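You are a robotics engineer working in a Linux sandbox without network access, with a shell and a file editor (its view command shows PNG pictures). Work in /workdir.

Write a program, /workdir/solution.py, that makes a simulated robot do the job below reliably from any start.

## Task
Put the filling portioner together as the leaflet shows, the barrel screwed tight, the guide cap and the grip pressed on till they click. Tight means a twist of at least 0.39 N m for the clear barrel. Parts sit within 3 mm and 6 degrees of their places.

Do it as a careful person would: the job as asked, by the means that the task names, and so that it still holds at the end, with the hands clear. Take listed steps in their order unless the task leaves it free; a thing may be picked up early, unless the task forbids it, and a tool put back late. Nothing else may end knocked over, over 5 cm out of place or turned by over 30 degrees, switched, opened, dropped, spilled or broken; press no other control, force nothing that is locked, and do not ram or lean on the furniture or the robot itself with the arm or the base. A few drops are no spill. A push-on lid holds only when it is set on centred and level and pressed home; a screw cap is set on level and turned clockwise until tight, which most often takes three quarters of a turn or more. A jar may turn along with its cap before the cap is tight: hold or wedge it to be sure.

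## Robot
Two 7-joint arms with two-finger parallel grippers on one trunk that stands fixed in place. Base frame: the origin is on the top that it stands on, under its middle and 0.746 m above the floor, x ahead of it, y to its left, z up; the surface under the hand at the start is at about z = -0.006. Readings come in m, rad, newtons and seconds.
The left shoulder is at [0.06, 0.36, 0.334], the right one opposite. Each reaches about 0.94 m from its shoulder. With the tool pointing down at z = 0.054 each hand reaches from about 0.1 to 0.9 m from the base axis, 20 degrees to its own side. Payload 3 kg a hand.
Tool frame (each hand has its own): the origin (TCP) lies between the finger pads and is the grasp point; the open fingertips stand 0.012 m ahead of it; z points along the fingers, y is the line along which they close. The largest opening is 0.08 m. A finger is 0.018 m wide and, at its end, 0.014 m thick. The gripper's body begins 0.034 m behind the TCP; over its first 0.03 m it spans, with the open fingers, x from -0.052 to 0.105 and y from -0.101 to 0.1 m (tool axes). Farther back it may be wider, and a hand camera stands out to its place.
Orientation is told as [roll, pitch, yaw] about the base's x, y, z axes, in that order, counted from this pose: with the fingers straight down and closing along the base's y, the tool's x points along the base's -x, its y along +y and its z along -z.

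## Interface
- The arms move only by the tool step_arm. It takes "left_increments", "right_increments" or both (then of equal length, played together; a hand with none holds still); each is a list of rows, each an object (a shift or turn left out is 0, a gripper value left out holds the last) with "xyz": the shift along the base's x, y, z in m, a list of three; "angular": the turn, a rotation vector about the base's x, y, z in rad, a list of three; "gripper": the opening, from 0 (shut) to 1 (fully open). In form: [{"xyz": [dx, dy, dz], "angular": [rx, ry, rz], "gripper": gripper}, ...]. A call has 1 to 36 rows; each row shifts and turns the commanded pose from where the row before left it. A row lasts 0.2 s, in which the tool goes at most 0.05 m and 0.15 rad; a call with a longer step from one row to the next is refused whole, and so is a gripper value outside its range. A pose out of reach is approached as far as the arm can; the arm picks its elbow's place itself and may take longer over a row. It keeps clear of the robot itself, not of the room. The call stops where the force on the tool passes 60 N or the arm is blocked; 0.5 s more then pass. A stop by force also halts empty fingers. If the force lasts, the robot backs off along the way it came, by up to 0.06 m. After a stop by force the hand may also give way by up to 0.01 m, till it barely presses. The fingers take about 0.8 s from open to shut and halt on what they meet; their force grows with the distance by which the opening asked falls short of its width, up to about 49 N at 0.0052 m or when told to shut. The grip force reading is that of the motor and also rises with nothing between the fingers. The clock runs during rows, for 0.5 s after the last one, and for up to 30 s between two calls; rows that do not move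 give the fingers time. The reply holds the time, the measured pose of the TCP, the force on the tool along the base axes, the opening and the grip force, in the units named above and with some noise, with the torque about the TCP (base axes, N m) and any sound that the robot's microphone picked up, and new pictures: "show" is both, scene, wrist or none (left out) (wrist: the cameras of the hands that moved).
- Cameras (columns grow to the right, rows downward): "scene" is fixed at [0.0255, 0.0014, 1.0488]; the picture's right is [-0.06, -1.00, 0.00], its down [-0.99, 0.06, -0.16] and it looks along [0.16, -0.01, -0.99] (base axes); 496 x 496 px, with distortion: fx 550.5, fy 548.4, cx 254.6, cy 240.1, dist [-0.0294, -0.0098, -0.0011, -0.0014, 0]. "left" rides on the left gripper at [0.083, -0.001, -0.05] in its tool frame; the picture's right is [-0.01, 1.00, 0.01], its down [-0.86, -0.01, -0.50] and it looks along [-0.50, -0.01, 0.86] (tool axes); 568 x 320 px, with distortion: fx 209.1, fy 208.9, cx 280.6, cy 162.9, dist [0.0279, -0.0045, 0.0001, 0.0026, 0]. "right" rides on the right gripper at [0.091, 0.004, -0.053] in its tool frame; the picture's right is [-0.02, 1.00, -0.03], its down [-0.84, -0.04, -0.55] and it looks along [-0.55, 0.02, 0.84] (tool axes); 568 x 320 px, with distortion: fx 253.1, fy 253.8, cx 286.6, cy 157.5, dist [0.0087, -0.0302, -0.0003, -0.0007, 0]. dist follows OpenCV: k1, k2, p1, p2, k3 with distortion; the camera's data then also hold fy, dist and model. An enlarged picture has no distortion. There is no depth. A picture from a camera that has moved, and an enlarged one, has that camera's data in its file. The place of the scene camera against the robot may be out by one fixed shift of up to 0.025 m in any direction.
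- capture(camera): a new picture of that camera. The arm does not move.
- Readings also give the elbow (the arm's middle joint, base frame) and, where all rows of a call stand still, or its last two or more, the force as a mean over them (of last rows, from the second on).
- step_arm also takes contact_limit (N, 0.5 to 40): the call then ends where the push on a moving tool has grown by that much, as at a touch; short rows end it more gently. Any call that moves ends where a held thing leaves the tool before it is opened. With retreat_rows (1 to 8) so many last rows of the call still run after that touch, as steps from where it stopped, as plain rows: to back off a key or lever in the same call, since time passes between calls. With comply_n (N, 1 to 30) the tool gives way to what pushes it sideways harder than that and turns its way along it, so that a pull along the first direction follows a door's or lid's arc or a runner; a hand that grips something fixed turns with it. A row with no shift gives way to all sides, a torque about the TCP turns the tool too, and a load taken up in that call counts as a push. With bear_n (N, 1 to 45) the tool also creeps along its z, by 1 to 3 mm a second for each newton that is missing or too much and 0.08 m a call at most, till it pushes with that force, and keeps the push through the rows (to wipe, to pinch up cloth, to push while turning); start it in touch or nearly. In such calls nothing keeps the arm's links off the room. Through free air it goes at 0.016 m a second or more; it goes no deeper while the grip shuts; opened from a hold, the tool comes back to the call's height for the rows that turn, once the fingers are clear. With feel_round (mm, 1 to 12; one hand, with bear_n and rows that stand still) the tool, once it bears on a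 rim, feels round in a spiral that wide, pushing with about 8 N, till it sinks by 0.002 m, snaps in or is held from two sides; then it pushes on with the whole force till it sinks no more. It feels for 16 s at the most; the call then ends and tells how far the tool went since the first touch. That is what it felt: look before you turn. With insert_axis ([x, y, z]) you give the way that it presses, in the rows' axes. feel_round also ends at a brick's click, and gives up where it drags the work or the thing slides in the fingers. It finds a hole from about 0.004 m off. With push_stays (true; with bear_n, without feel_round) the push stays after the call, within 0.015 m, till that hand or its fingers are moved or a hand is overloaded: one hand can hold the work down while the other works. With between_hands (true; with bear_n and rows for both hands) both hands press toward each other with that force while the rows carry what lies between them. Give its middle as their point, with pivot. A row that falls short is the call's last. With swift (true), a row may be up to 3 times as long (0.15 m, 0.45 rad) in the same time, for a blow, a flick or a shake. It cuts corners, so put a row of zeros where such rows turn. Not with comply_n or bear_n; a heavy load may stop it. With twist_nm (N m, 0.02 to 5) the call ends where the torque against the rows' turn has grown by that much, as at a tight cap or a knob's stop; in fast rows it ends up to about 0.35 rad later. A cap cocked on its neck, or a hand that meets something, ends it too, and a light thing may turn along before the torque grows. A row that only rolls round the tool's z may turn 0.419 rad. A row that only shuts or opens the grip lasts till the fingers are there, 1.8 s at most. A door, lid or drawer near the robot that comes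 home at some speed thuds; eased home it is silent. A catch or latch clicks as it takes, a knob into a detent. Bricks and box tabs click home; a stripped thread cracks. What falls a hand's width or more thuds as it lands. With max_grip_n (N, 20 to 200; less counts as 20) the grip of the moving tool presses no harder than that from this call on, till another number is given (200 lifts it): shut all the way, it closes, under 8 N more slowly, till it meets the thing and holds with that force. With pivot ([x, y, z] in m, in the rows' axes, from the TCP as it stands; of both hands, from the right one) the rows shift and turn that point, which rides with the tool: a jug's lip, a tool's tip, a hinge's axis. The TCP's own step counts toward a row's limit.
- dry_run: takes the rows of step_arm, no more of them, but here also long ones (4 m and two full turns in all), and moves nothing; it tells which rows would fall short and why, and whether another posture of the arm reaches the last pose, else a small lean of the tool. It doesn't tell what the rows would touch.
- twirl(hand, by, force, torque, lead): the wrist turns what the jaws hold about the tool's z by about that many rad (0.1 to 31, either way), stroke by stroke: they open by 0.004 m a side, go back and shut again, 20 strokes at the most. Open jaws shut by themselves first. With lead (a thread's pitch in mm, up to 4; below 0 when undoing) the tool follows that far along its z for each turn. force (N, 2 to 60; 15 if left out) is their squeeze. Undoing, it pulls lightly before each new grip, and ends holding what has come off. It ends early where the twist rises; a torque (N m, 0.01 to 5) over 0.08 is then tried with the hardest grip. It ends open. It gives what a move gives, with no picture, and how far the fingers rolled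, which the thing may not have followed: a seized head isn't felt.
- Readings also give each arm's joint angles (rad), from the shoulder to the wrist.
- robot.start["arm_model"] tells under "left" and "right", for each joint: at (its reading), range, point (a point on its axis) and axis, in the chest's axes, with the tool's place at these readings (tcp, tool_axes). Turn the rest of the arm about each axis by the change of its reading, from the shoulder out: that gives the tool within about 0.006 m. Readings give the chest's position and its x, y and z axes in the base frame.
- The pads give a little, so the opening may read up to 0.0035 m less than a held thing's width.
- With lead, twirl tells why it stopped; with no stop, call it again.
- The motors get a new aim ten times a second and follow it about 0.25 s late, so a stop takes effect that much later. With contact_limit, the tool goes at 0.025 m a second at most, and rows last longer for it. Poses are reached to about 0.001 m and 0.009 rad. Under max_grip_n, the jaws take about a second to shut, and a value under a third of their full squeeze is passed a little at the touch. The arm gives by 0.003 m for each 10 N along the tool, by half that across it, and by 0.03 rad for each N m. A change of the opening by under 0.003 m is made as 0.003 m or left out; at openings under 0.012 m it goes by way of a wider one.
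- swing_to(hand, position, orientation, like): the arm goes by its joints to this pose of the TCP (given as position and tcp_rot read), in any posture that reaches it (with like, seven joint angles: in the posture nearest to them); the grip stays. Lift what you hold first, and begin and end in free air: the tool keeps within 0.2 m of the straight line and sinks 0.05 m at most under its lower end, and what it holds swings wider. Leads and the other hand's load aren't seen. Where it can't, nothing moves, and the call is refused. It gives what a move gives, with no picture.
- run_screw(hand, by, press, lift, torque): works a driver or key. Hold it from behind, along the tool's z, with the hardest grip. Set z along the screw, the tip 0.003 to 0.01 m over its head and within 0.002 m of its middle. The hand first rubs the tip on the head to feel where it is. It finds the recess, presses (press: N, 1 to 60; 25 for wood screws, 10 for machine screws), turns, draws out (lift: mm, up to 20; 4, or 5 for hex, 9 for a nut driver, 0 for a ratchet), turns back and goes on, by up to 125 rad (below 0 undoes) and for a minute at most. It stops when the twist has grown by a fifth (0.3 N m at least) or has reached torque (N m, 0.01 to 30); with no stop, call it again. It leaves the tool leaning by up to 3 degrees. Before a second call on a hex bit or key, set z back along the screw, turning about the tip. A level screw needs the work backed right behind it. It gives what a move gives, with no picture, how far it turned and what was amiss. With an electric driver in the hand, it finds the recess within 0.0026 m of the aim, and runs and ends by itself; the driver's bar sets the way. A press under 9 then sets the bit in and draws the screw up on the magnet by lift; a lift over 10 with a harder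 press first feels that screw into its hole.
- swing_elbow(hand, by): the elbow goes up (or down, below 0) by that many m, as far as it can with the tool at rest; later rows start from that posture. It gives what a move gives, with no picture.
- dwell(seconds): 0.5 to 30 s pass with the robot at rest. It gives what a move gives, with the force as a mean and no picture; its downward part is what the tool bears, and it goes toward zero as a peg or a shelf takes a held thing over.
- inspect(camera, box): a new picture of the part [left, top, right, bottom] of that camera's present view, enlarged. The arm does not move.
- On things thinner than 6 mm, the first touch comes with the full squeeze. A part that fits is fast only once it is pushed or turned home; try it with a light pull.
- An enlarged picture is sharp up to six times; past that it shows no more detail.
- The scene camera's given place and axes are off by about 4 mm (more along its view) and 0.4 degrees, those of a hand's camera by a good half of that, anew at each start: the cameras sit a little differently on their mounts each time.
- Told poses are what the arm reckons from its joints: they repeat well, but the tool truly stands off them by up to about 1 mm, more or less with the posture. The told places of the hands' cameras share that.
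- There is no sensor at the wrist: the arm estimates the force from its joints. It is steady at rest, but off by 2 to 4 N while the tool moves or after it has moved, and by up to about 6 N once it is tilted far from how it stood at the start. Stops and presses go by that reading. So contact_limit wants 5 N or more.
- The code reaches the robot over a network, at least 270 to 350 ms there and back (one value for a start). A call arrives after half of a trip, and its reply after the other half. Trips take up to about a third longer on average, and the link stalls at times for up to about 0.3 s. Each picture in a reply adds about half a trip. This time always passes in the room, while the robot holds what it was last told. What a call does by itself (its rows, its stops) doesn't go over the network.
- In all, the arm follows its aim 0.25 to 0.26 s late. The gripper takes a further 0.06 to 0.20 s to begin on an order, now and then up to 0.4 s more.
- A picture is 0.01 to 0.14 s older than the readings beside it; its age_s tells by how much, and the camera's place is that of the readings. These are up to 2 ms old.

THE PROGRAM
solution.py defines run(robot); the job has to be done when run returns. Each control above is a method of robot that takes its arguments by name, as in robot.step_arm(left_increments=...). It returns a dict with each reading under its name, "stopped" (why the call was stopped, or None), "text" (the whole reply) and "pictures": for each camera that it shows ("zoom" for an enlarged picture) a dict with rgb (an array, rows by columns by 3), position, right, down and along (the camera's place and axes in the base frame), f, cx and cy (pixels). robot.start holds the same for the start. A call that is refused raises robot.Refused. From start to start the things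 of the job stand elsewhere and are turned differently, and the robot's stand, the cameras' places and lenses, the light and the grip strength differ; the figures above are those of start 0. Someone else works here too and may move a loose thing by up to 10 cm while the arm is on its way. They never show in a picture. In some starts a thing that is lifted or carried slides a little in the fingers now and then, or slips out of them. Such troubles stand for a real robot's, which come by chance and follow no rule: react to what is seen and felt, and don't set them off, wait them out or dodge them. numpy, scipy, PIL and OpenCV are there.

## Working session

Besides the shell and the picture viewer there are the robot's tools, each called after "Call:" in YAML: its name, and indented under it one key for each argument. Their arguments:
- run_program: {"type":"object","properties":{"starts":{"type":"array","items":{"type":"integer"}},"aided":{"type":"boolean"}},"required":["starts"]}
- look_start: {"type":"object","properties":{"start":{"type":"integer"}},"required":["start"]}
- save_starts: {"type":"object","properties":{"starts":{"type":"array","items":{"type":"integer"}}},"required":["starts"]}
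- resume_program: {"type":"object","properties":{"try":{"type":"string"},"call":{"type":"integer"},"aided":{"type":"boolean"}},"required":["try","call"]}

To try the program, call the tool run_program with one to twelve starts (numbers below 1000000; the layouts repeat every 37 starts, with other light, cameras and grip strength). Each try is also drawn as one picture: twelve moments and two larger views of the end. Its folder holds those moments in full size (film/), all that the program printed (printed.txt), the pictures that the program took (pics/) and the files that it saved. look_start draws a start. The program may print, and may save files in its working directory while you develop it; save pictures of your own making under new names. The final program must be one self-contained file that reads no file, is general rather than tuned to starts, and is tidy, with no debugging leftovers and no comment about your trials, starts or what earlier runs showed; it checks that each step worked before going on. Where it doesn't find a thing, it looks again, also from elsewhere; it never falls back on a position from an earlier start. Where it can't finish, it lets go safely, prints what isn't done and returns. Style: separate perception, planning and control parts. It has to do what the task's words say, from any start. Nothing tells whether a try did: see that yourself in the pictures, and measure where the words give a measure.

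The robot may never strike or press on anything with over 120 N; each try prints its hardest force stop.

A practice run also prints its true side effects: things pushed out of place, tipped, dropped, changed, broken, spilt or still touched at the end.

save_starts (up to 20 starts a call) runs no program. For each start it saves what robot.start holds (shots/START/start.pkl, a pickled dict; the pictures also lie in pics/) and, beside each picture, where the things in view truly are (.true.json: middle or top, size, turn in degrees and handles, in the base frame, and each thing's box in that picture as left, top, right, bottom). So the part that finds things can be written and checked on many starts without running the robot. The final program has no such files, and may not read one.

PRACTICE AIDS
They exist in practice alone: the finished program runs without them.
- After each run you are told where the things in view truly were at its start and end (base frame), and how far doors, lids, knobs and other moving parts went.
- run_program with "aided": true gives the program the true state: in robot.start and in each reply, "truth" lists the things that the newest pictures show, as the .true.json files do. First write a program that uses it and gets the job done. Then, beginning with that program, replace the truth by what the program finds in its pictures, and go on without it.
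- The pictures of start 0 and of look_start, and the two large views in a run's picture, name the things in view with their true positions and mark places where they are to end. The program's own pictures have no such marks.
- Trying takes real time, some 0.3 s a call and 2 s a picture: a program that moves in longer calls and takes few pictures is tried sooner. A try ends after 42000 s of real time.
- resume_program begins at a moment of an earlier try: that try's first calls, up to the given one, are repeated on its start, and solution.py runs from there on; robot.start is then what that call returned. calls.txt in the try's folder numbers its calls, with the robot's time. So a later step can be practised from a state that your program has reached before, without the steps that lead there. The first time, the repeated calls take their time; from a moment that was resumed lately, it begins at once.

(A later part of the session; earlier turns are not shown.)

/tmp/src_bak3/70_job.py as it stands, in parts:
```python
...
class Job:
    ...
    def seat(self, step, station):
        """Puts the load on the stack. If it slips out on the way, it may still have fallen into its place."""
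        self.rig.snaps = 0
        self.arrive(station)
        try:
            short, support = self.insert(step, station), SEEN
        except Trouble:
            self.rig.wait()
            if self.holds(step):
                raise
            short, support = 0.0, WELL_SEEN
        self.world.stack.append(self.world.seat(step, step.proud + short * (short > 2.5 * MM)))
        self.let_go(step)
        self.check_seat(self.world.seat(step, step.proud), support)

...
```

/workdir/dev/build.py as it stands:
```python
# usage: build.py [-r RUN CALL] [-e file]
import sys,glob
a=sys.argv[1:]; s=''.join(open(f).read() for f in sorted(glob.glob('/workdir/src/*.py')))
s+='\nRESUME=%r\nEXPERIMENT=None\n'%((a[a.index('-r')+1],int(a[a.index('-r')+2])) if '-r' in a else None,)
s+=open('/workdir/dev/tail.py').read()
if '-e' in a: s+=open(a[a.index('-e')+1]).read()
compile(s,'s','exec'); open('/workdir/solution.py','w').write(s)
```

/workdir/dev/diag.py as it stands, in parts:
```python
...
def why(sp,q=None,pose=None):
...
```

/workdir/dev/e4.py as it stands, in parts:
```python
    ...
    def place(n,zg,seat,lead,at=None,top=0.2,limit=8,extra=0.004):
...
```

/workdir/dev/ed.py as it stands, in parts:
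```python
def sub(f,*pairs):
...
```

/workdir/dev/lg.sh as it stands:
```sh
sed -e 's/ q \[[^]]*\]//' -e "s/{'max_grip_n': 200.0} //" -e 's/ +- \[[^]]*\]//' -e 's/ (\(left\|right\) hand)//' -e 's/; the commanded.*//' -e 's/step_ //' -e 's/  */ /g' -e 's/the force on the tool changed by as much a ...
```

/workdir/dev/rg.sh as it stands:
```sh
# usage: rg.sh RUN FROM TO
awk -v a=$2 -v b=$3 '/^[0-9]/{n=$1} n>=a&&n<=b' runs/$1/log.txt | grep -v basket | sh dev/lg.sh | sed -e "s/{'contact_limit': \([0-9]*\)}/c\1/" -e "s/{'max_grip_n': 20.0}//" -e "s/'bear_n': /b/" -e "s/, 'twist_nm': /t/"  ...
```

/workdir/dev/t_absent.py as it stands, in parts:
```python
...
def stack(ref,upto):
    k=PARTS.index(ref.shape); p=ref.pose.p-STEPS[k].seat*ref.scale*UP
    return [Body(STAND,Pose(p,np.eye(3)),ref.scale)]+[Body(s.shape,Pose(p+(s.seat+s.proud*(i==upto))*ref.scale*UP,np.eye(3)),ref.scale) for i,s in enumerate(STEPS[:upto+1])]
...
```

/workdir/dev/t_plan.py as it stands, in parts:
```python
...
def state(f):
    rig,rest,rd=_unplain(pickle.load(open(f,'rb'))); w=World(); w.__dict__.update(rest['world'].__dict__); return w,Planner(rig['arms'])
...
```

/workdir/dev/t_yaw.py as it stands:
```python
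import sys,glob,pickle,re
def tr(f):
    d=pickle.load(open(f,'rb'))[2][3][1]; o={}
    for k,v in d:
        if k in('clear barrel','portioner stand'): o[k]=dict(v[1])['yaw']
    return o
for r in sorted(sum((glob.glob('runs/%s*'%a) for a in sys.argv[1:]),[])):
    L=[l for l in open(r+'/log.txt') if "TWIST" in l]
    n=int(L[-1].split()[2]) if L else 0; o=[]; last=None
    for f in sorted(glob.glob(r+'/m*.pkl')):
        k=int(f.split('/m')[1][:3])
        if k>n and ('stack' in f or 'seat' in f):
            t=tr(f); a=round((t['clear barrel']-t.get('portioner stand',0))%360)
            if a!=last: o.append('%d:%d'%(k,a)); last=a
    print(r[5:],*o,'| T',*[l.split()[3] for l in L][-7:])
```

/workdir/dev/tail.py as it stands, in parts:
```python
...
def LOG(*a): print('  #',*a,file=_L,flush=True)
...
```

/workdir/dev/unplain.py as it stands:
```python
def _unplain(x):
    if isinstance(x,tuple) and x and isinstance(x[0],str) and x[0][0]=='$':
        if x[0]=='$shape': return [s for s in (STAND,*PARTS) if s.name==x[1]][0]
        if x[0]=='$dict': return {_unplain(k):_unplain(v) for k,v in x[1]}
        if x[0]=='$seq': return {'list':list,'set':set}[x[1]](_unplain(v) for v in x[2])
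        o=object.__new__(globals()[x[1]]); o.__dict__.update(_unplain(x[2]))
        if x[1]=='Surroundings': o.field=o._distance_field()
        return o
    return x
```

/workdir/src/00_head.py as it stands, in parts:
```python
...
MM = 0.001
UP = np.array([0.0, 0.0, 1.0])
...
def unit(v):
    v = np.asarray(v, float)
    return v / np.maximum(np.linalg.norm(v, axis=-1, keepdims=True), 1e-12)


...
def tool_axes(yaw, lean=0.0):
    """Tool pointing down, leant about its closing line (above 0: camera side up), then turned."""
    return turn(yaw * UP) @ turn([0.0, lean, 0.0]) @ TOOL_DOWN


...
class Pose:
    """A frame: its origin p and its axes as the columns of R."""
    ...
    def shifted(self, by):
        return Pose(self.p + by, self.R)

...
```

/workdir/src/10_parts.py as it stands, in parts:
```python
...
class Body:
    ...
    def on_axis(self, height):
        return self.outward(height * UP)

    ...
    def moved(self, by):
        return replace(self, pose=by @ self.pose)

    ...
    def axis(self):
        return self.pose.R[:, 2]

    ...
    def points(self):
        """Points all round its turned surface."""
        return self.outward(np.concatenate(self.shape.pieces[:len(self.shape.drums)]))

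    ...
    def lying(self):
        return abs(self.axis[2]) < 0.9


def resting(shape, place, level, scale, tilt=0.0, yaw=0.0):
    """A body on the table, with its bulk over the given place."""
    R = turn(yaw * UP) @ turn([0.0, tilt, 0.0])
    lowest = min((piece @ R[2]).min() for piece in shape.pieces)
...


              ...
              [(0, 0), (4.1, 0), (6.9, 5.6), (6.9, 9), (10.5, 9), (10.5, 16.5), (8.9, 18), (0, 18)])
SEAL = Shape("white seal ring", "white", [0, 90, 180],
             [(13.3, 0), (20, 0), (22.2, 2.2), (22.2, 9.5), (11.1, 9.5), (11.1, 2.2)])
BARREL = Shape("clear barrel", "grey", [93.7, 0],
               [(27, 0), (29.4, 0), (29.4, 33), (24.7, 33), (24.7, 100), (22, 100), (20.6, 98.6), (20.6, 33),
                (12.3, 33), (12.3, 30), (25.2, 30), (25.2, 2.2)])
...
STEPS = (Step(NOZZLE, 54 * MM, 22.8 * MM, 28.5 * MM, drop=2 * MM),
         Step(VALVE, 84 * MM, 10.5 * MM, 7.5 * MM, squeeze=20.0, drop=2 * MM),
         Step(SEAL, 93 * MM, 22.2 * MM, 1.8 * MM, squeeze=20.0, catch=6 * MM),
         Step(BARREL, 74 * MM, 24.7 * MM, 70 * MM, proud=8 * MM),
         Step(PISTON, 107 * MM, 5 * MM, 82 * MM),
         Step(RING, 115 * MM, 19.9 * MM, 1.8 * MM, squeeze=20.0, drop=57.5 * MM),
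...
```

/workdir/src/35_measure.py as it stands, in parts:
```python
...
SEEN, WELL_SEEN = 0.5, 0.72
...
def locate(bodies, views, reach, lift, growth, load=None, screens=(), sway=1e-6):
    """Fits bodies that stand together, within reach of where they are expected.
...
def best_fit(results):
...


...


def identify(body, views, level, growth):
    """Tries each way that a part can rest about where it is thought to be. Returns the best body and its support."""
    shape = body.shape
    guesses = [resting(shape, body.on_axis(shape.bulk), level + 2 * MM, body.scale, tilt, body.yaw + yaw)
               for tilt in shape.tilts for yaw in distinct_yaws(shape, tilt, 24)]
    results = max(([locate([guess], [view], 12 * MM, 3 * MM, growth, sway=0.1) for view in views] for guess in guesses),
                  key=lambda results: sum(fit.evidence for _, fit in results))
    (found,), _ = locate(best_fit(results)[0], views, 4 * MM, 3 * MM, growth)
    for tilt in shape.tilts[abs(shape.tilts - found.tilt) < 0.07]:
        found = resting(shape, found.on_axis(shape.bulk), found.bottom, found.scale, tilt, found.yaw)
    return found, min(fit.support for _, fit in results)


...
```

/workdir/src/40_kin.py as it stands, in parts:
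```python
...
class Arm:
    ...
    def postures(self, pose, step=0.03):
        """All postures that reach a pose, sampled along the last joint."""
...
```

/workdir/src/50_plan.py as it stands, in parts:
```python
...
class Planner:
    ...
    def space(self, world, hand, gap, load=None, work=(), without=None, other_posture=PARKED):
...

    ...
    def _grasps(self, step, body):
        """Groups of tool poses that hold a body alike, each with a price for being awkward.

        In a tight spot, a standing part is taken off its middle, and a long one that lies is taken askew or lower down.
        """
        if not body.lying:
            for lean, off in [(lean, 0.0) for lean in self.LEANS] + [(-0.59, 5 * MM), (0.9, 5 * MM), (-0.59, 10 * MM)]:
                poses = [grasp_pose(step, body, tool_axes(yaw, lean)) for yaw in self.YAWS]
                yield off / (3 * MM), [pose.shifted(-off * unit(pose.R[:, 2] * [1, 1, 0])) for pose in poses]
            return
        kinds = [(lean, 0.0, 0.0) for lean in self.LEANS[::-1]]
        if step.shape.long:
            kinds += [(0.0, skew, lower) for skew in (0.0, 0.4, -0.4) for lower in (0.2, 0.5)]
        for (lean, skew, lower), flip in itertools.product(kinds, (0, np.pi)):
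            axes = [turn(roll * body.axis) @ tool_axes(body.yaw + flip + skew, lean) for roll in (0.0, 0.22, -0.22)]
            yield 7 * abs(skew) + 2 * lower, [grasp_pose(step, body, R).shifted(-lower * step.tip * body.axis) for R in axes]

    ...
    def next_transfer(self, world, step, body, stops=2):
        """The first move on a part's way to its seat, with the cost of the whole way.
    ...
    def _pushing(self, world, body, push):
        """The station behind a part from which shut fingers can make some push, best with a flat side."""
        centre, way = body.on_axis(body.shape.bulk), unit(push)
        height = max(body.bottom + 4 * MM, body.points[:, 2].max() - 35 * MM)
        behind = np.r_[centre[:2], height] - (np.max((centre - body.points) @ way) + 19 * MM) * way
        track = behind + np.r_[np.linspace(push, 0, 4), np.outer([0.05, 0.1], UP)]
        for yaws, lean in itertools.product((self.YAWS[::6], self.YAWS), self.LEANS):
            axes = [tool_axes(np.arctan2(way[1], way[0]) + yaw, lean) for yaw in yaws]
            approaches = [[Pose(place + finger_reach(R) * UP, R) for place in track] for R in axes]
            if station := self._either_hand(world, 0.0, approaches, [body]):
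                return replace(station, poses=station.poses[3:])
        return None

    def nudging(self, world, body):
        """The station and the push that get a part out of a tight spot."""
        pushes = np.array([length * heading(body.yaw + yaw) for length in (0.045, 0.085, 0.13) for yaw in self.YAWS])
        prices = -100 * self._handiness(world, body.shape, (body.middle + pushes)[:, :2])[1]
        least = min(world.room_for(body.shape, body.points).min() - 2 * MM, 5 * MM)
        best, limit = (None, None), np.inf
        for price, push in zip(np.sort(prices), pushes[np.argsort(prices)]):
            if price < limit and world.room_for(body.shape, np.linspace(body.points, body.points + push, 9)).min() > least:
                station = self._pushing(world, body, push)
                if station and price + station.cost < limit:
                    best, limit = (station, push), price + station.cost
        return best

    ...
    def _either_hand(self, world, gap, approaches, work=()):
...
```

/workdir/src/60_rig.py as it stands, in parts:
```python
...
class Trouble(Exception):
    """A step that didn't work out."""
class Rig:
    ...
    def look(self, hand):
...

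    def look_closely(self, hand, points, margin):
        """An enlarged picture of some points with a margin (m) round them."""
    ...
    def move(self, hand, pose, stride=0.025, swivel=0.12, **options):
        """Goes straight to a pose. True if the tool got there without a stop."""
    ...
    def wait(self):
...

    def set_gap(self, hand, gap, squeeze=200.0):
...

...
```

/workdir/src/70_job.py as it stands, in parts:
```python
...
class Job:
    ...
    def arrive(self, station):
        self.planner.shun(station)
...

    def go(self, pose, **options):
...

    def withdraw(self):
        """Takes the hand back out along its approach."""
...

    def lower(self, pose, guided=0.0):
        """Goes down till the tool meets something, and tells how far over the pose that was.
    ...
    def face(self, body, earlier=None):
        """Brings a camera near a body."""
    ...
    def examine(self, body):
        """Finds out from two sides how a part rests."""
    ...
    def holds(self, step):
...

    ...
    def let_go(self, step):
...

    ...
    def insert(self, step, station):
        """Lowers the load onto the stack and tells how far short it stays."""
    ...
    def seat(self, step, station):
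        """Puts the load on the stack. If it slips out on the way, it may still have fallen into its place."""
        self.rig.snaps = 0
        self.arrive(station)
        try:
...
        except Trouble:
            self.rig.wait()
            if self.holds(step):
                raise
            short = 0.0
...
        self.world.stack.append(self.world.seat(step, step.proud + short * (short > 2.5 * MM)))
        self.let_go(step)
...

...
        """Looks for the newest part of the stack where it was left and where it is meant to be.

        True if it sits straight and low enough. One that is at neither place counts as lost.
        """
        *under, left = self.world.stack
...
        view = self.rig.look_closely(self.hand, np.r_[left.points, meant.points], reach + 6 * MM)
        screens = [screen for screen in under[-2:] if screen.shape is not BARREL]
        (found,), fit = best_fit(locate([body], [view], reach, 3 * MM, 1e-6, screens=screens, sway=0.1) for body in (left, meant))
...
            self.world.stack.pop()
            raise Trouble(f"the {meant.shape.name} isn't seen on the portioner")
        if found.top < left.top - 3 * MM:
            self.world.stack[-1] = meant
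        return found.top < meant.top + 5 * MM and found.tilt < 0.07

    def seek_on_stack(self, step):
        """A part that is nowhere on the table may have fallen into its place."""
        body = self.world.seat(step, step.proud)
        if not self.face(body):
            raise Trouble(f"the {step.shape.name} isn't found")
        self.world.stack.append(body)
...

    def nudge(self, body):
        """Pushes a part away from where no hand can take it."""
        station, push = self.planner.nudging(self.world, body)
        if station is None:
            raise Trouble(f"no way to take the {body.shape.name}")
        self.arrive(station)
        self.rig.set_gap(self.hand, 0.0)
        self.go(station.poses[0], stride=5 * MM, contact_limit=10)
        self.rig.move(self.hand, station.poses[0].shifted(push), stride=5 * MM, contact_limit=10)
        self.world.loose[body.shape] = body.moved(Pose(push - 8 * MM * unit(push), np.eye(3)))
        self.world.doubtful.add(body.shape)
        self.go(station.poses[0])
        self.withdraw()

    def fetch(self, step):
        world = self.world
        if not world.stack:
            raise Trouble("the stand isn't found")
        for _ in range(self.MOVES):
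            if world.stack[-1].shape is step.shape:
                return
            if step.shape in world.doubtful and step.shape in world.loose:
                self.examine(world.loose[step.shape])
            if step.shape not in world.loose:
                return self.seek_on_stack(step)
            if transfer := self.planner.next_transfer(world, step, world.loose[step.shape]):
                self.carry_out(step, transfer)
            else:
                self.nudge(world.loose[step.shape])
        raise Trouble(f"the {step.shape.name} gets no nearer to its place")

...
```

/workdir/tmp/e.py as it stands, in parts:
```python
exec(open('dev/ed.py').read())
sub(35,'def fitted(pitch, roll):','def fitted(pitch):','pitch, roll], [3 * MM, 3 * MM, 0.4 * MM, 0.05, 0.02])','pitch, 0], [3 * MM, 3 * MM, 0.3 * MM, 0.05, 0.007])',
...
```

```bash
cd /workdir && cat dev/ed.py && python3 - <<'E'
exec(open('dev/ed.py').read())
sub(35,'''def identify(body''','''def is_on_top(body, under, view):
    """Whether a picture fits some bodies better with one more on them. A part may look much like the one under it."""
    with_it, without = (locate(bodies, [view], 12 * MM, 3 * MM, 1e-6)[1] for bodies in ([*under, body], under))
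    return with_it.evidence > without.evidence


def identify(body''')
sub(70,('''        try:
            short, support = self.insert''','''    def nudge('''),'''        try:
            short = self.insert(step, station)
        except Trouble:
            self.rig.wait()
            if self.holds(step):
                raise
            short = 0.0
        fallen = not self.holds(step)
        self.world.stack.append(self.world.seat(step, step.proud + short * (short > 2.5 * MM)))
        self.let_go(step)
        self.check_seat(step, step.proud, fallen)

    def check_seat(self, step, above=0.0, fallen=False):
        """Looks for the newest part of the stack where it was left and where it is meant to be.

        True if it sits straight and low enough. One that is at neither place counts as lost.
        """
        *under, left = self.world.stack
        meant, reach = self.world.seat(step, above), (12 if fallen else 6) * MM
        view = self.rig.look_closely(self.hand, np.r_[left.points, meant.points], reach + 6 * MM)
        screens = [screen for screen in under[-2:] if screen.shape is not BARREL]
        (found,), fit = best_fit(locate([body], [view], reach, 3 * MM, 1e-6, screens=screens, sway=0.1) for body in (left, meant))
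        seen = fit.support > WELL_SEEN and is_on_top(meant, screens, view) if fallen else fit.support > SEEN
        if not seen or found.top < meant.top - above - 4.5 * MM:
            self.world.stack.pop()
            raise Trouble(f"the {meant.shape.name} isn't seen on the portioner")
        if found.top < left.top - 3 * MM:
            self.world.stack[-1] = meant
        return found.top < meant.top + 5 * MM and found.tilt < 0.07

    def seek_on_stack(self, step):
        """A part that is nowhere on the table may have fallen into its place."""
        body = self.world.seat(step, step.proud)
        if not self.face(body):
            raise Trouble(f"the {step.shape.name} isn't found")
        self.world.stack.append(body)
        self.check_seat(step, step.proud, fallen=True)

''')
E
grep -n "def nudge" -B3 -A3 src/70_job.py; ls dev/; sed -n 135,290p src/30_survey.py
```

```text
def sub(f,*pairs):
    import glob; f=glob.glob('/workdir/src/%s*'%f)[0] if isinstance(f,int) or f=='00' else f
    s=open(f).read()
    for a,b in zip(pairs[::2],pairs[1::2]):
        if isinstance(a,tuple):
            assert s.count(a[0])==1,(a[0],s.count(a[0])); i=s.index(a[0]); j=s.index(a[1],i+1) if a[1] else len(s); s=s[:i]+b+s[j:]
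        else:
            assert s.count(a)==1,(a,s.count(a)); s=s.replace(a,b)
    open(f,'w').write(s)
276-        self.world.stack.append(body)
277-        self.check_seat(step, step.proud, fallen=True)
278-
279:    def nudge(self, body):
280-        """Pushes a part away from where no hand can take it."""
281-        station, push = self.planner.nudging(self.world, body)
282-        if station is None:
base.py
build.py
diag.py
e1.py
e2.py
e3.py
e3b.py
e4.py
e5.py
e6.py
ed.py
fing.py
fing2.py
fing3.py
lg.sh
lib.py
mapview.py
prof.py
prof2.py
rg.sh
seg0.py
t_absent.py
t_find.py
t_floor.py
t_grip.py
t_ident.py
t_kin.py
t_map.py
t_mask.py
t_plan.py
t_rand.py
t_scale.py
t_seat.py
t_self.py
t_show.py
t_yaw.py
tail.py
unplain.py
x1.py
x2.py
x3.py
x4.py
x5.py
x6.py
x_brk.py
x_jam.py

def candidates(shapes, overviews, level, scale, any_tilt=False):
    """The ways in which the shapes may be resting on the table, each with its likeness."""
    options = []
    for shape in shapes:
        for tilt in shape.tilts[:None if any_tilt else 1]:
            def body_at(values):
                return resting(shape, values[:2], level, values[3], tilt, values[2])

            def score(values):
                return likeness(body_at(values), overviews)

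            yaws = distinct_yaws(shape, tilt, 12)
            turned = len(yaws) > 1
            for x, y, _ in sightings(shape, tilt, overviews, level, scale):
                first = max((np.array([x, y, yaw, scale]) for yaw in yaws), key=score)
                if score(first) < 0.35:
                    continue
                steps = [4 * MM, 4 * MM, 0.12 * turned, 0.03 * (shape is STAND)]
                best, values = max((climb(score, first + [0, 0, about_face, 0], steps, (1, 0.5, 0.5, 0.25)[:2 + 2 * turned])
                                    for about_face in (0, np.pi)[:1 + turned]), key=lambda result: result[0])
                options.append((best, body_at(values)))
    return [(score, body) for score, body in options if score > FAINT]


def assign(options, known=()):
    """From (likeness, body) pairs, one body of each shape at each place. The clearest claim goes first."""
    def clash(a, b):
        return a.distance(b.outward(np.outer([0, 0.5, 1], b.shape.height * UP))).min() < 5 * MM

    def claim(option):
        rivals = [score for score, body in options if body.shape is option[1].shape and not clash(option[1], body)]
        return 2 * option[0] - max(rivals, default=FAINT)

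    chosen = []
    while options := [(score, body) for score, body in options
                      if not any(taken.shape is body.shape or clash(taken, body) for taken in (*known, *chosen))]:
        chosen.append(max(options, key=claim)[1])
    return {body.shape: body for body in chosen}


class Surroundings:
    """All that is neither the robot nor a part: the walls, and a map of how high things stand on the table.

    Space is free where some picture shows the table through it. With no pictures, little is taken to be free.
    """

    CORNER = np.array([-0.25, -1.1])
    CELLS = (192, 384)
    CELL = 0.006
    LAYER = 0.01
    TALLEST = 0.32
    LEAFLET = np.array([0.192, 0.418, 0.264])

    def __init__(self, overviews=(), level=0.0, bodies=()):
        self.level = level
        self.places = self.CORNER + self.CELL * np.dstack(np.indices(self.CELLS))
        if overviews:
            bare = self._bare_table(overviews, bodies)
            outline = np.r_[self.places[ndimage.binary_opening(bare, iterations=2)], [(-0.05, 0.5), (-0.05, -0.5)]]
        else:
            outline = box_corners([(-0.05, -0.52), (0.68, 0.52)])
        sides = ConvexHull(outline).equations
        self.walls = sides[sides[:, 0] > -0.35]
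        self.on_table = np.all(self.places @ sides[:, :2].T + sides[:, 2] < -2 * self.CELL, -1)
        x, y = self.places.transpose(2, 0, 1)
        self.on_table &= ~on_plate(x, y, 15 * MM) & ~ndimage.binary_dilation(under_robot(x, y), iterations=6)
        if overviews:
            self.heights = np.minimum(self._carve(overviews, self.on_table & ~bare), self._leaflet(bare))
        else:
            self.heights = self.TALLEST * (self.places[..., 0] > 0.3)
        self.field = self._distance_field()

    def _spread(self, view, mask, height=0.0):
        """A mask of a picture, laid on the map's cells at some height over the table."""
        cell_to_ray = np.c_[self.CELL * np.eye(3)[:, [1, 0]], np.r_[self.CORNER, self.level + height] - view.camera.p]
        lens = np.array([[view.f, 0, view.centre[0]], [0, view.f, view.centre[1]], [0, 0, 1]])
        return cv2.warpPerspective(np.uint8(mask), lens @ view.camera.R.T @ cell_to_ray, self.CELLS[::-1],
                                   flags=cv2.INTER_NEAREST | cv2.WARP_INVERSE_MAP) > 0

    def _bare_table(self, overviews, bodies):
        """The cells that are seen to be table, or that only a known part hides."""
        seen, behind_part, behind_other = np.zeros((3, *self.CELLS), bool)
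        pieces = [body.outward(piece) for body in bodies for piece in body.shape.pieces]
        for overview in overviews:
            parts = overview.draw(pieces, grow=3) & ~overview.blind
            seen |= self._spread(overview.view, overview.table)
            behind_part |= self._spread(overview.view, parts)
            behind_other |= self._spread(overview.view, ~parts & ~overview.blind)
        under_part = np.zeros(self.CELLS, np.uint8)
        for piece in pieces:
            cv2.fillConvexPoly(under_part, cv2.convexHull(np.int32((piece[:, :2] - self.CORNER)[:, ::-1] / self.CELL + 0.5)), 1)
        return seen | behind_part & ~behind_other | ndimage.binary_dilation(under_part, iterations=2)

    def _carve(self, overviews, taken):
        """Carving leaves a pointed roof on a flat top. Small things get that cut off, and their dents filled."""
        heights = np.zeros(self.CELLS)
        taken = ndimage.binary_opening(ndimage.binary_closing(taken) & (self.places[..., 0] > 0.06), np.ones((3, 3)))
        things, count = ndimage.label(taken)
        for height in np.arange(self.LAYER, self.TALLEST + 1e-6, self.LAYER):
            heights[taken] = height
            through = np.any([self._spread(overview.view, overview.table, height) for overview in overviews], 0)
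            taken &= ndimage.binary_closing(~through)
        for thing in (things == k + 1 for k in range(count)):
            if np.ptp(self.places[thing], axis=0).max() < 0.22:
                hull = cv2.convexHull(np.int32(np.argwhere(thing)[:, ::-1]))
                cv2.fillConvexPoly(heights, hull, np.percentile(heights[thing], 35))
        return heights

    def _leaflet(self, bare):
        """A bound on the heights: the leaflet's front slopes back, which no picture from above can show."""
        best, bound = 1.5, np.full(self.CELLS, np.inf)
        near = self.CELL * (np.dstack(np.indices((61, 101))) - (30, 50))
        for yaw, scale in itertools.product(np.linspace(-0.3, 0.3, 21), np.linspace(0.91, 1.09, 7)):
            depth, width, height = scale * self.LEAFLET
            axes = turn(yaw * UP)[:2, :2]
            x, y = (near @ axes).transpose(2, 0, 1)
            outside = np.maximum(-x - depth / 2, abs(y) - width / 2)
            rim, foot = ((x < 0) & (abs(outside - middle) < 0.007) for middle in (0.007, -0.007))
            score = 1 + cv2.filter2D(np.float32(bare), -1, rim / rim.sum() - foot / foot.sum())
            if score.max() > best:
                best = score.max()
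                x, y = ((self.places - self.places.reshape(-1, 2)[score.argmax()]) @ axes).transpose(2, 0, 1)
                tent = np.clip(1 + (x + 0.008) / (depth / 2), 0, 1.08) * height
                bound = np.where((x > -depth / 2 - 0.01) & (abs(y) < width / 2 + 0.02), tent, np.inf)
        return bound

    def _distance_field(self):
        """The distance to the mapped things, layer by layer; below zero inside them."""
        layers = np.arange(0, self.TALLEST + 0.15, self.LAYER, dtype=np.float32)
        squares, depths = (np.full((len(layers), *self.CELLS), value, np.float32) for value in (1, 0))
        for k, height in enumerate(layers[layers <= self.heights.max() + self.LAYER / 2]):
            free = np.uint8(self.heights <= max(height - self.LAYER / 2, 0))
            beside, within = ((cv2.distanceTransform(mask, cv2.DIST_L2, 5) - 0.5).clip(0, 200) * self.CELL
                              for mask in (free, 1 - free))
            squares[k:] = np.minimum(squares[k:], beside ** 2 + (layers[k:, None, None] - height) ** 2)
            depths[k] = np.clip(self.heights - height, 0, within)
        return np.sqrt(squares) - depths

    def to_walls(self, points):
        return -np.max(points[..., :2] @ self.walls[:, :2].T + self.walls[:, 2], -1)

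    def to_border(self, points):
        """How far points lie inside the open part of the table."""
        field = ndimage.distance_transform_edt(self.on_table) - ndimage.distance_transform_edt(~self.on_table)
        cells = np.moveaxis((points[..., :2] - self.CORNER) / self.CELL, -1, 0)
        return self.CELL * ndimage.map_coordinates(field, cells, order=1, mode="nearest")

    def to_clutter(self, points):
        cells = np.concatenate([(points[..., 2:] - self.level) / self.LAYER, (points[..., :2] - self.CORNER) / self.CELL], -1)
        return ndimage.map_coordinates(self.field, np.moveaxis(cells, -1, 0), order=1, mode="nearest")
```

```bash
cd /workdir
cat > dev/x_drag.py <<'E'

def EXPERIMENT(job):
    w,P,rig=job.world,job.planner,job.rig
    job.examine(w.loose[SEAL]); body=w.loose[SEAL]
    push=np.array([0.07,0,0]); way=unit(push)
    spot=body.on_axis(body.shape.height)+0.8*body.scale*body.shape.radius*way
    track=spot+np.r_[np.linspace(push,0,4),np.outer([0.05,0.1],UP+0.5*way)]
    for lean in P.LEANS:
        axes=[tool_axes(yaw,lean) for yaw in P.YAWS[::6]]
        st=P._either_hand(w,0.0,[[Pose(p-R@[-9*MM*np.sign(lean),0,12*MM],R) for p in track] for R in axes],[body])
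        LOG('lean',lean,st and (st.hand,st.cost))
        if st: break
    st=replace(st,poses=st.poses[3:])
    job.arrive(st); rig.set_gap(job.hand,0.0)
    job.go(st.poses[0].shifted(8*MM*UP),stride=5*MM)
    job.lower(st.poses[0])
    rig.move(job.hand,rig.aims[job.hand].shifted(push),stride=4*MM,bear_n=8)
    rig.look(job.hand)
    job.withdraw()
    rig.set_gap(job.hand,0.08); rig.look(job.hand); LOG(_T['white seal ring'])
E
python3 dev/build.py -r 040_start106 83 -e dev/x_drag.py
```

```text
(no output)
```

Call:
resume_program:
  try: "040_start106"
  call: 83
  aided: true

```text
start 106: the program ran to its end; ended at 186 s after 12 calls; force stops 0; side effects: none; picture: runs/041_start106/film.png
truly, at the start (base frame, m): portioner stand middle [0.183, 0.007, 0.034], turned -96.0 degrees; steel nozzle middle [0.317, 0.032, 0.011], turned 173.0 degrees; red valve middle [0.413, 0.137, 0.0], turned 121.0 degrees; white seal ring middle [0.174, 0.359, -0.004], turned -81.0 degrees; piston middle [0.156, -0.207, 0.045], turned 167.0 degrees; blue piston ring middle [0.072, -0.24, -0.005], turned -73.0 degrees; brass portion sleeve middle [0.367, 0.067, 0.0], turned -67.0 degrees; clear barrel middle [0.148, 0.195, 0.019], turned 125.0 degrees; black guide cap middle [0.309, -0.266, -0.001], turned -110.0 degrees; red piston grip middle [0.224, -0.267, 0.007], turned -159.0 degrees; portioner leaflet middle [0.59, 0.005, 0.119], turned -91.0 degrees; drying block middle [0.29, 0.2, 0.008], turned -103.0 degrees; small bamboo basket middle [0.435, -0.618, 0.015], turned -94.0 degrees; small bamboo basket middle [0.203, -0.544, 0.015], turned -43.0 degrees
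truly, at the end (base frame, m): portioner stand middle [0.183, 0.007, 0.034], turned -96.0 degrees; steel nozzle middle [0.173, 0.008, 0.066], turned -156.0 degrees; red valve middle [0.173, 0.008, 0.086], turned 91.0 degrees; white seal ring middle [0.174, 0.359, -0.004], turned -81.0 degrees; blue piston ring middle [0.072, -0.24, -0.005], turned -73.0 degrees; brass portion sleeve middle [0.367, 0.067, 0.0], turned -67.0 degrees; clear barrel middle [0.148, 0.195, 0.019], turned 125.0 degrees; drying block middle [0.29, 0.2, 0.008], turned -103.0 degrees
EXC AttributeError("'NoneType' object has no attribute 'poses'")
```

```bash
cd /workdir && grep "#" runs/041_start106/log.txt | cut -c1-160 | head -20; cat dev/diag.py
```

```text
  # measure ident0 white seal ring [0. 0. 0. 0.] tilt 0 sup 0.85 scale 1.0181 bottom -8.4 ERR [ 0.69 -0.24  0.41] 0
  # measure ident1 white seal ring [0. 0. 0. 0.] tilt 0 sup 0.85 scale 1.0181 bottom -8.4 ERR [ 0.69 -0.24  0.41] 0
  # lean 0.0 None
  # lean 0.2 None
  # lean -0.2 None
  # lean 0.4 None
  # lean -0.4 None
  # lean 0.6 None
  # lean -0.59 None
  # lean 0.75 None
  # lean 0.9 None
  # Traceback (most recent call last):
__name__='x'; exec(open('/workdir/dev/t_plan.py').read())
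def why(sp,q=None,pose=None):
    F=sp.figure
    if q is not None: c=F.centres([q]); r=F.radii; names=[f'L{l+1}' for l in F.link]
    else: c=pose.outward(F.on_tool[:,:3])[None]; r=F.on_tool[:,3]; names=['']*len(r)
    n=len(F.on_tool); names[-n:]=(['back']+['hand']*5+['brk','cam','cam']+['palm']*7+['jaw']*n)[:n]
    D={'wall':sp.surroundings.to_walls(c),'clut':sp.surroundings.to_clutter(c),'fixed':sp._to_balls(c,sp.fixed)-.016,'own':sp._to_balls(c,sp.own)-.016,'table':c[...,2]-sp.surroundings.level+.003}
    D['own'][:,:-n]=1
    for b in sp.bodies: D[b.shape.name]=b.distance(c)
    for b in sp.work: d=b.distance(c); d[:,-F.jaw_count:]=1; D['W'+b.shape.name]=d
    o=sorted((round(float((d[0]-1.1*r+(.003 if k not in('own','fixed') else -.003)).min())*1000),k,names[(d[0]-1.1*r).argmin()]) for k,d in D.items())
    return [x for x in o if x[0]<15 and x[1:]!=('table','jaw')]
def upto(s,shape):
    w,P=load(s); step=STEPS[PARTS.index(shape)]
    for x in STEPS[:STEPS.index(step)]: del w.loose[x.shape]; w.stack.append(w.seat(x))
    return w,P
def pickdiag(s,shape,top=4):
    w,P=s if isinstance(s,tuple) else state(s) if isinstance(s,str) else upto(s,shape); step=STEPS[PARTS.index(shape)]; s=s if isinstance(s,int) else ''
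    b=w.loose[shape]; print('---',s,shape.name,b.middle,b.axis); res=[]
    for h in HANDS:
        sp=P.space(w,h,opening(step,b.scale),work=[b],without=shape)
        for _,g in P._grasps(step,b):
            for pose in g:
                R=pose.R; Q=sp.arm.postures(pose,0.05); Q=Q[sp.arm.slack(Q).min(1)>0.08]
                if len(Q)==0: continue
                rm=sp.room(Q); rm=np.where(rm[0]>0,rm[1],np.minimum(*rm)); res.append((rm.max(),h,round(np.arctan2(-R[0,1],R[1,1]),2),round(np.arcsin(R[2,0]),2),sp,Q[rm.argmax()]))
    for r in sorted(res,key=lambda r:-r[0])[:top]: print('%.0f'%(r[0]*1000),*r[1:4],why(r[4],r[5]),r[5].round(1))
```

```bash
cd /workdir && grep -n "def state" -A6 dev/t_plan.py; cat > tmp/d.py <<'E'
exec(open('/workdir/dev/diag.py').read())
w,P=state('040_start106/state83')
body=w.loose[SEAL]; print(body.middle); body=resting(SEAL,np.array([.1745,.359]),w.level,w.scale); w.loose[SEAL]=body
push=np.array([0.07,0,0]); way=unit(push)
spot=body.on_axis(body.shape.height)+0.8*body.scale*body.shape.radius*way
track=spot+np.r_[np.linspace(push,0,4),np.outer([0.05,0.1],UP+0.5*way)]
sp=P.space(w,'right',0.0,work=[body])
for yaw,lean in((np.pi,-.59),(np.pi,-.4),(0,.9),(0,.75)):
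    R=tool_axes(yaw,lean)
    for p in track:
        pose=Pose(p-R@[-9*MM*np.sign(lean),0,12*MM],R); print(lean,pose.p,why(sp,pose=pose),len(sp.arm.postures(pose,.05)))
E
python3 tmp/d.py
```

```text
5:def state(f):
6-    rig,rest,rd=_unplain(pickle.load(open(f,'rb'))); w=World(); w.__dict__.update(rest['world'].__dict__); return w,Planner(rig['arms'])
7-def load(s):
8-    if not os.path.exists(f'data/world{s}.pkl'):
9-        return state(min((f for f in glob.glob(f'runs/02[37]_start{s}/state*.pkl') if int(f.split('state')[1][:-4])>20),key=lambda f:int(f.split('state')[1][:-4])))
10-    B,S=pickle.load(open(f'data/world{s}.pkl','rb')); w=World(); w.surroundings.__dict__.update(S)
11-    w.loose={SH[n]:Body(SH[n],Pose(p,R),sc) for n,(p,R,sc) in B.items()}; w.scale=w.loose[CAP].scaleTraceback (most recent call last):
  File "/workdir/tmp/d.py", line 2, in <module>
    w,P=state('040_start106/state83')
        ~~~~~^^^^^^^^^^^^^^^^^^^^^^^^
  File "<string>", line 6, in state
FileNotFoundError: [Errno 2] No such file or directory: '040_start106/state83'
```

```bash
cd /workdir && sed -i "s#'040_start106/state83'#'runs/040_start106/state83.pkl'#" tmp/d.py && python3 tmp/d.py
```

```text
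[ 0.177  0.356 -0.004]
-0.59 [0.262 0.359 0.016] [(-1, 'clut', 'palm')] 17
-0.59 [0.239 0.359 0.016] [(-1, 'clut', 'palm')] 22
-0.59 [0.215 0.359 0.016] [(6, 'clut', 'palm')] 22
-0.59 [0.192 0.359 0.016] [(13, 'fixed', 'jaw')] 28
-0.59 [0.217 0.359 0.066] [] 29
-0.59 [0.242 0.359 0.116] [] 31
-0.4 [0.259 0.359 0.016] [(3, 'clut', 'palm')] 24
-0.4 [0.236 0.359 0.016] [(5, 'clut', 'palm')] 29
-0.4 [0.212 0.359 0.016] [] 31
-0.4 [0.189 0.359 0.016] [(-2, 'fixed', 'back')] 29
-0.4 [0.214 0.359 0.066] [] 34
-0.4 [0.239 0.359 0.116] [] 32
0.9 [0.266 0.359 0.015] [(-13, 'clut', 'palm')] 0
0.9 [0.243 0.359 0.015] [(-13, 'clut', 'palm')] 0
0.9 [0.22  0.359 0.015] [(-12, 'clut', 'palm')] 0
0.9 [0.196 0.359 0.015] [(-4, 'clut', 'hand')] 17
0.9 [0.221 0.359 0.065] [] 16
0.9 [0.246 0.359 0.115] [] 0
0.75 [0.264 0.359 0.016] [(-7, 'clut', 'palm')] 0
0.75 [0.241 0.359 0.016] [(-7, 'clut', 'palm')] 11
0.75 [0.218 0.359 0.016] [(-3, 'clut', 'palm')] 19
0.75 [0.194 0.359 0.016] [(-1, 'fixed', 'cam'), (8, 'clut', 'hand')] 23
0.75 [0.219 0.359 0.066] [] 25
0.75 [0.244 0.359 0.116] [] 25
```

```bash
cd /workdir && sed -i 's/\[0.07,0,0\]/[0.03,0,0]/' dev/x_drag.py && python3 dev/build.py -r 040_start106 83 -e dev/x_drag.py
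```

```text
(no output)
```

Call:
resume_program:
  try: "040_start106"
  call: 83
  aided: true

```text
start 106: the program ran to its end; ended at 213 s after 22 calls; force stops 0; side effects: none; picture: runs/042_start106/film.png
truly, at the start (base frame, m): portioner stand middle [0.183, 0.007, 0.034], turned -96.0 degrees; steel nozzle middle [0.317, 0.032, 0.011], turned 173.0 degrees; red valve middle [0.413, 0.137, 0.0], turned 121.0 degrees; white seal ring middle [0.174, 0.359, -0.004], turned -81.0 degrees; piston middle [0.156, -0.207, 0.045], turned 167.0 degrees; blue piston ring middle [0.072, -0.24, -0.005], turned -73.0 degrees; brass portion sleeve middle [0.367, 0.067, 0.0], turned -67.0 degrees; clear barrel middle [0.148, 0.195, 0.019], turned 125.0 degrees; black guide cap middle [0.309, -0.266, -0.001], turned -110.0 degrees; red piston grip middle [0.224, -0.267, 0.007], turned -159.0 degrees; portioner leaflet middle [0.59, 0.005, 0.119], turned -91.0 degrees; drying block middle [0.29, 0.2, 0.008], turned -103.0 degrees; small bamboo basket middle [0.435, -0.618, 0.015], turned -94.0 degrees; small bamboo basket middle [0.203, -0.544, 0.015], turned -43.0 degrees
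truly, at the end (base frame, m): portioner stand middle [0.183, 0.007, 0.034], turned -96.0 degrees; steel nozzle middle [0.173, 0.008, 0.066], turned -156.0 degrees; red valve middle [0.173, 0.008, 0.086], turned 91.0 degrees; white seal ring middle [0.198, 0.362, -0.004], turned -81.0 degrees; piston middle [0.156, -0.207, 0.045], turned 167.0 degrees; blue piston ring middle [0.072, -0.24, -0.005], turned -73.0 degrees; brass portion sleeve middle [0.367, 0.067, 0.0], turned -67.0 degrees; clear barrel middle [0.148, 0.195, 0.019], turned 125.0 degrees; black guide cap middle [0.309, -0.266, -0.001], turned -110.0 degrees; red piston grip middle [0.224, -0.267, 0.007], turned -159.0 degrees; drying block middle [0.29, 0.2, 0.008], turned -103.0 degrees
```

```bash
cd /workdir && sh dev/rg.sh 042_start106 94 120 230 | tail -14
```

```text
 # lean 0.6 None
 # lean -0.59 ('right',np.float64(5.463725060015444))
96 swing r 194.9 dq 0.06 [241.6 359. 116.4] [-0. -0.58 -3.14] F [0.0,1.1,-1.7] T -0.15 gap 80.0 0.0 
97 r 196.8 [242. 358.8 115.7] [-0.01 -0.59 -3.14] F [0.1,0.7,-1.2] T -0.17 gap 0.0 31.9 
98 r 201.9 [191.2 358.2 23.3] [-0.01 -0.59 -3.14] F [0.1,1.6,-0.4] T 0.26 gap 0.0 32.1 
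99 r 204.1 c8 [191.5 359.3 15.2] [-0.01 -0.59 -3.14] F [0.2,1.0,0.5] T 0.18 gap 0.0 31.8 stopped in row 6: touch
 # LOWER -0.5
 # MOVED white seal ring [0.174,0.36,-0.004] [0.198,0.363,-0.004] 0
100 r 206.6 {b8} [215. 362. 15.2] [-0.01 -0.59 -3.14] F [-2.3,0.6,15.5] T 0.29 gap 0.0 31.8 
102 r 209.0 [255.1 361. 101.5] [ 0. -0.59 3.14] F [-0.2,-0.1,-0.9] T -0.08 gap 0.0 31.8 
103 r 210.1 [260.5 362.5 107.2] [-0.01 -0.59 -3.13] F [-0.8,0.5,-0.9] T 0.02 gap 0.0 32.0 
104 r 211.9 [260.4 362.3 106.8] [-0.01 -0.59 -3.13] F [-0.9,0.5,-1.0] T 0.03 gap 80.0 0.1 
 # {'name': 'white seal ring','centre': [0.198,0.362,-0.004],'size': [0.045,0.045,0.01],'yaw': -81.0,'tilt': 0,'foot_top_z': [-0.009,0.0]}
 # END cpu 5
```

```bash
cd /workdir && python3 - <<'E'
exec(open('dev/ed.py').read())
sub(10,'''        return abs(self.axis[2]) < 0.9
''','''        return abs(self.axis[2]) < 0.9

    @property
    def flat(self):
        return self.shape.height < 0.6 * self.shape.radius and not self.lying
''')
sub(50,'''            for lean, off in [(lean, 0.0) for lean in self.LEANS] + [(-0.59, 5 * MM), (0.9, 5 * MM), (-0.59, 10 * MM)]:
''','''            off_middle = [] if body.flat else [(-0.59, 5 * MM), (0.9, 5 * MM), (-0.59, 10 * MM)]
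            for lean, off in [(lean, 0.0) for lean in self.LEANS] + off_middle:
''','''a standing part is taken off its middle''','''a tall part is taken off its middle''',
('''        """The station behind a part from which''','''        for yaws, lean in itertools.product((self.YAWS[::6]'''),
'''        """The station from which shut fingers can make some push: behind a part, or over the rim of a flat one."""
        centre, way, top = body.on_axis(body.shape.bulk), unit(push), body.points[:, 2].max()
        if body.flat:
            height, ahead = top + 5 * MM, 0.8 * body.scale * body.shape.radius
        else:
            height, ahead = max(body.bottom + 4 * MM, top - 35 * MM), np.min((body.points - centre) @ way) - 19 * MM
        track = np.r_[centre[:2], height] + ahead * way + np.r_[np.linspace(push, 0, 4), np.outer([0.05, 0.1], UP)]
''','(0.045, 0.085, 0.13)','(0.03, 0.05, 0.085, 0.13)')
sub(70,('''        """Pushes a part away from where''','''    def fetch('''),'''        """Pushes a part away from where no hand can take it. A flat one is drawn along under the fingertips."""
        station, push = self.planner.nudging(self.world, body)
        if station is None:
            raise Trouble(f"no way to take the {body.shape.name}")
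        rig, hand, start = self.rig, station.hand, station.poses[0]
        self.arrive(station)
        rig.set_gap(hand, 0.0)
        self.go(start, stride=5 * MM, contact_limit=10)
        if body.flat:
            self.lower(start.shifted(-5 * MM * UP))
            rig.move(hand, rig.aims[hand].shifted(push), stride=4 * MM, bear_n=8)
        rig.move(hand, start.shifted(push), stride=5 * MM, contact_limit=10)
        self.world.loose[body.shape] = body.moved(Pose(push - 8 * MM * unit(push), np.eye(3)))
        self.world.doubtful.add(body.shape)
        self.go(start)
        self.withdraw()

''')
E
cat dev/t_plan.py | sed -n 11,40p; cat > tmp/d.py <<'E'
exec(open('/workdir/dev/diag.py').read())
w,P=state('runs/040_start106/state83.pkl')
body=resting(SEAL,np.array([.1745,.359]),w.level,w.scale); w.loose[SEAL]=body
t=time.time(); print(P.next_transfer(w,STEPS[2],body),time.time()-t); st,push=P.nudging(w,body); print(st.cost,push,st.poses[0].p,time.time()-t)
E
python3 tmp/d.py; for r in 29 74; do grep -n "passed its limit" runs/040_start$r/log.txt | sh dev/lg.sh | cut -c1-260; done; python3 dev/t_yaw.py 040
```

```text
    w.loose={SH[n]:Body(SH[n],Pose(p,R),sc) for n,(p,R,sc) in B.items()}; w.scale=w.loose[CAP].scale
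    w.stack=[replace(w.loose.pop(STAND),scale=w.scale)]
    d=pickle.load(open(f'shots/{s}/start.pkl','rb')); chest=Pose(np.array(d['chest position']),np.array(d['chest axes']).T)
    A={h:Arm(d['arm_model'][h],chest) for h in HANDS}
    M={h:A[h].pose(d['arm_model'][h]['at']).inverse()@View.of(d['pictures'][h]).camera for h in HANDS}
    return w,Planner(A)
def lean(st): return np.arcsin(st.poses[0].R[2,0])
if __name__=='__main__':
  for s in sys.argv[1:] or range(37):
    w,P=load(s); t0=time.time(); out=[]; tr=0
    for step in STEPS:
        o=step.shape.name.split()[-1][:3]+':'
        for k in range(4):
            b=w.loose[step.shape]; T=P.next_transfer(w,step,b)
            if T is None: o+='NONE'+str(b.middle[:2]); break
            h=T.pick.hand
            t1=time.time()
            r1=plan_route(P.space(w,h,0.08),PARKED,T.pick.posture)
            r2=plan_route(P.space(w,h,0.05,b.moved(T.pick.poses[0].inverse()),without=step.shape),T.pick.posture,T.place.posture)
            tr+=time.time()-t1
            o+=h[0].upper()+('%.1f,%.1f'%(lean(T.pick),lean(T.place)) if abs(lean(T.pick))+abs(lean(T.place))>0.01 else '')+('(%.1f)'%T.cost if T.cost>1 else '')
            o+=''.join('!NOROUTE' if r is None else '+'*(len(r)-1) for r in (r1,r2))
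            w.loose[step.shape]=T.target
            if T.seated: break
        del w.loose[step.shape]; w.stack.append(w.seat(step))
        if step.shape is BARREL:
            st,stroke=P.twisting(w,step); o+=' scr%.1f'%stroke+('(%.1f)'%st.cost if st else '')
        if step.shape in (CAP,GRIP) and P.pressing(w,0.016) is None: o+=' NOPRESS'
        out.append(o)
    print(s,'%.0fs/%.0f'%(time.time()-t0,tr),*out,flush=True)
None 1.1278984546661377
3.640894187380857 [0.126 0.034 0.   ] [0.192 0.364 0.02 ] 6.360202074050903
227:216 r 474.3 [190. 92.6 161.3] [-0.01 -0.01 2.21] F [-0.8, 1.1, -0.1] T -0.01 gap 52.0 43.3 stopped in row 3: the force on the tool passed its limit at 60 N (the readings are from after the stop); the commande
240:221 r 475.1 [349.2 -55. 124.7] [ 0. -0.01 1.15] F [-1.9, -0.8, 3.1] T -0.37 gap 46.8 34.5 stopped in row 3: the force on the tool passed its limit at 75 N (the readings are from after the stop); the commande
254:232 r 491.8 [349.8 -54.1 124.6] [ 0. -0.01 1.03] F [-1.5, 0.1, 1.8] T 0.21 gap 46.2 34.1 stopped in row 3: the force on the tool passed its limit at 66 N (the readings are from after the stop); the commande
040_start106 323:349 | T 0.61 0.65 0.78 1.46
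040_start28 285:70 | T 0.35 0.73 0.61 0.63 0.63 0.81 0.7
040_start29 242:207 | T 0.35 0.47 0.5 0.56 0.55 1.01 2.08
040_start74 251:183 307:184 | T -0.15 0.03 -0.17 0.84 0.35 0.53 1.21
040_start75 363:134 | T 0.46 0.53 0.6 0.6 0.56 0.88 0.96
040_start98 293:122 | T 0.38 0.48 0.23 0.04 0.11 0.94 1.11
```

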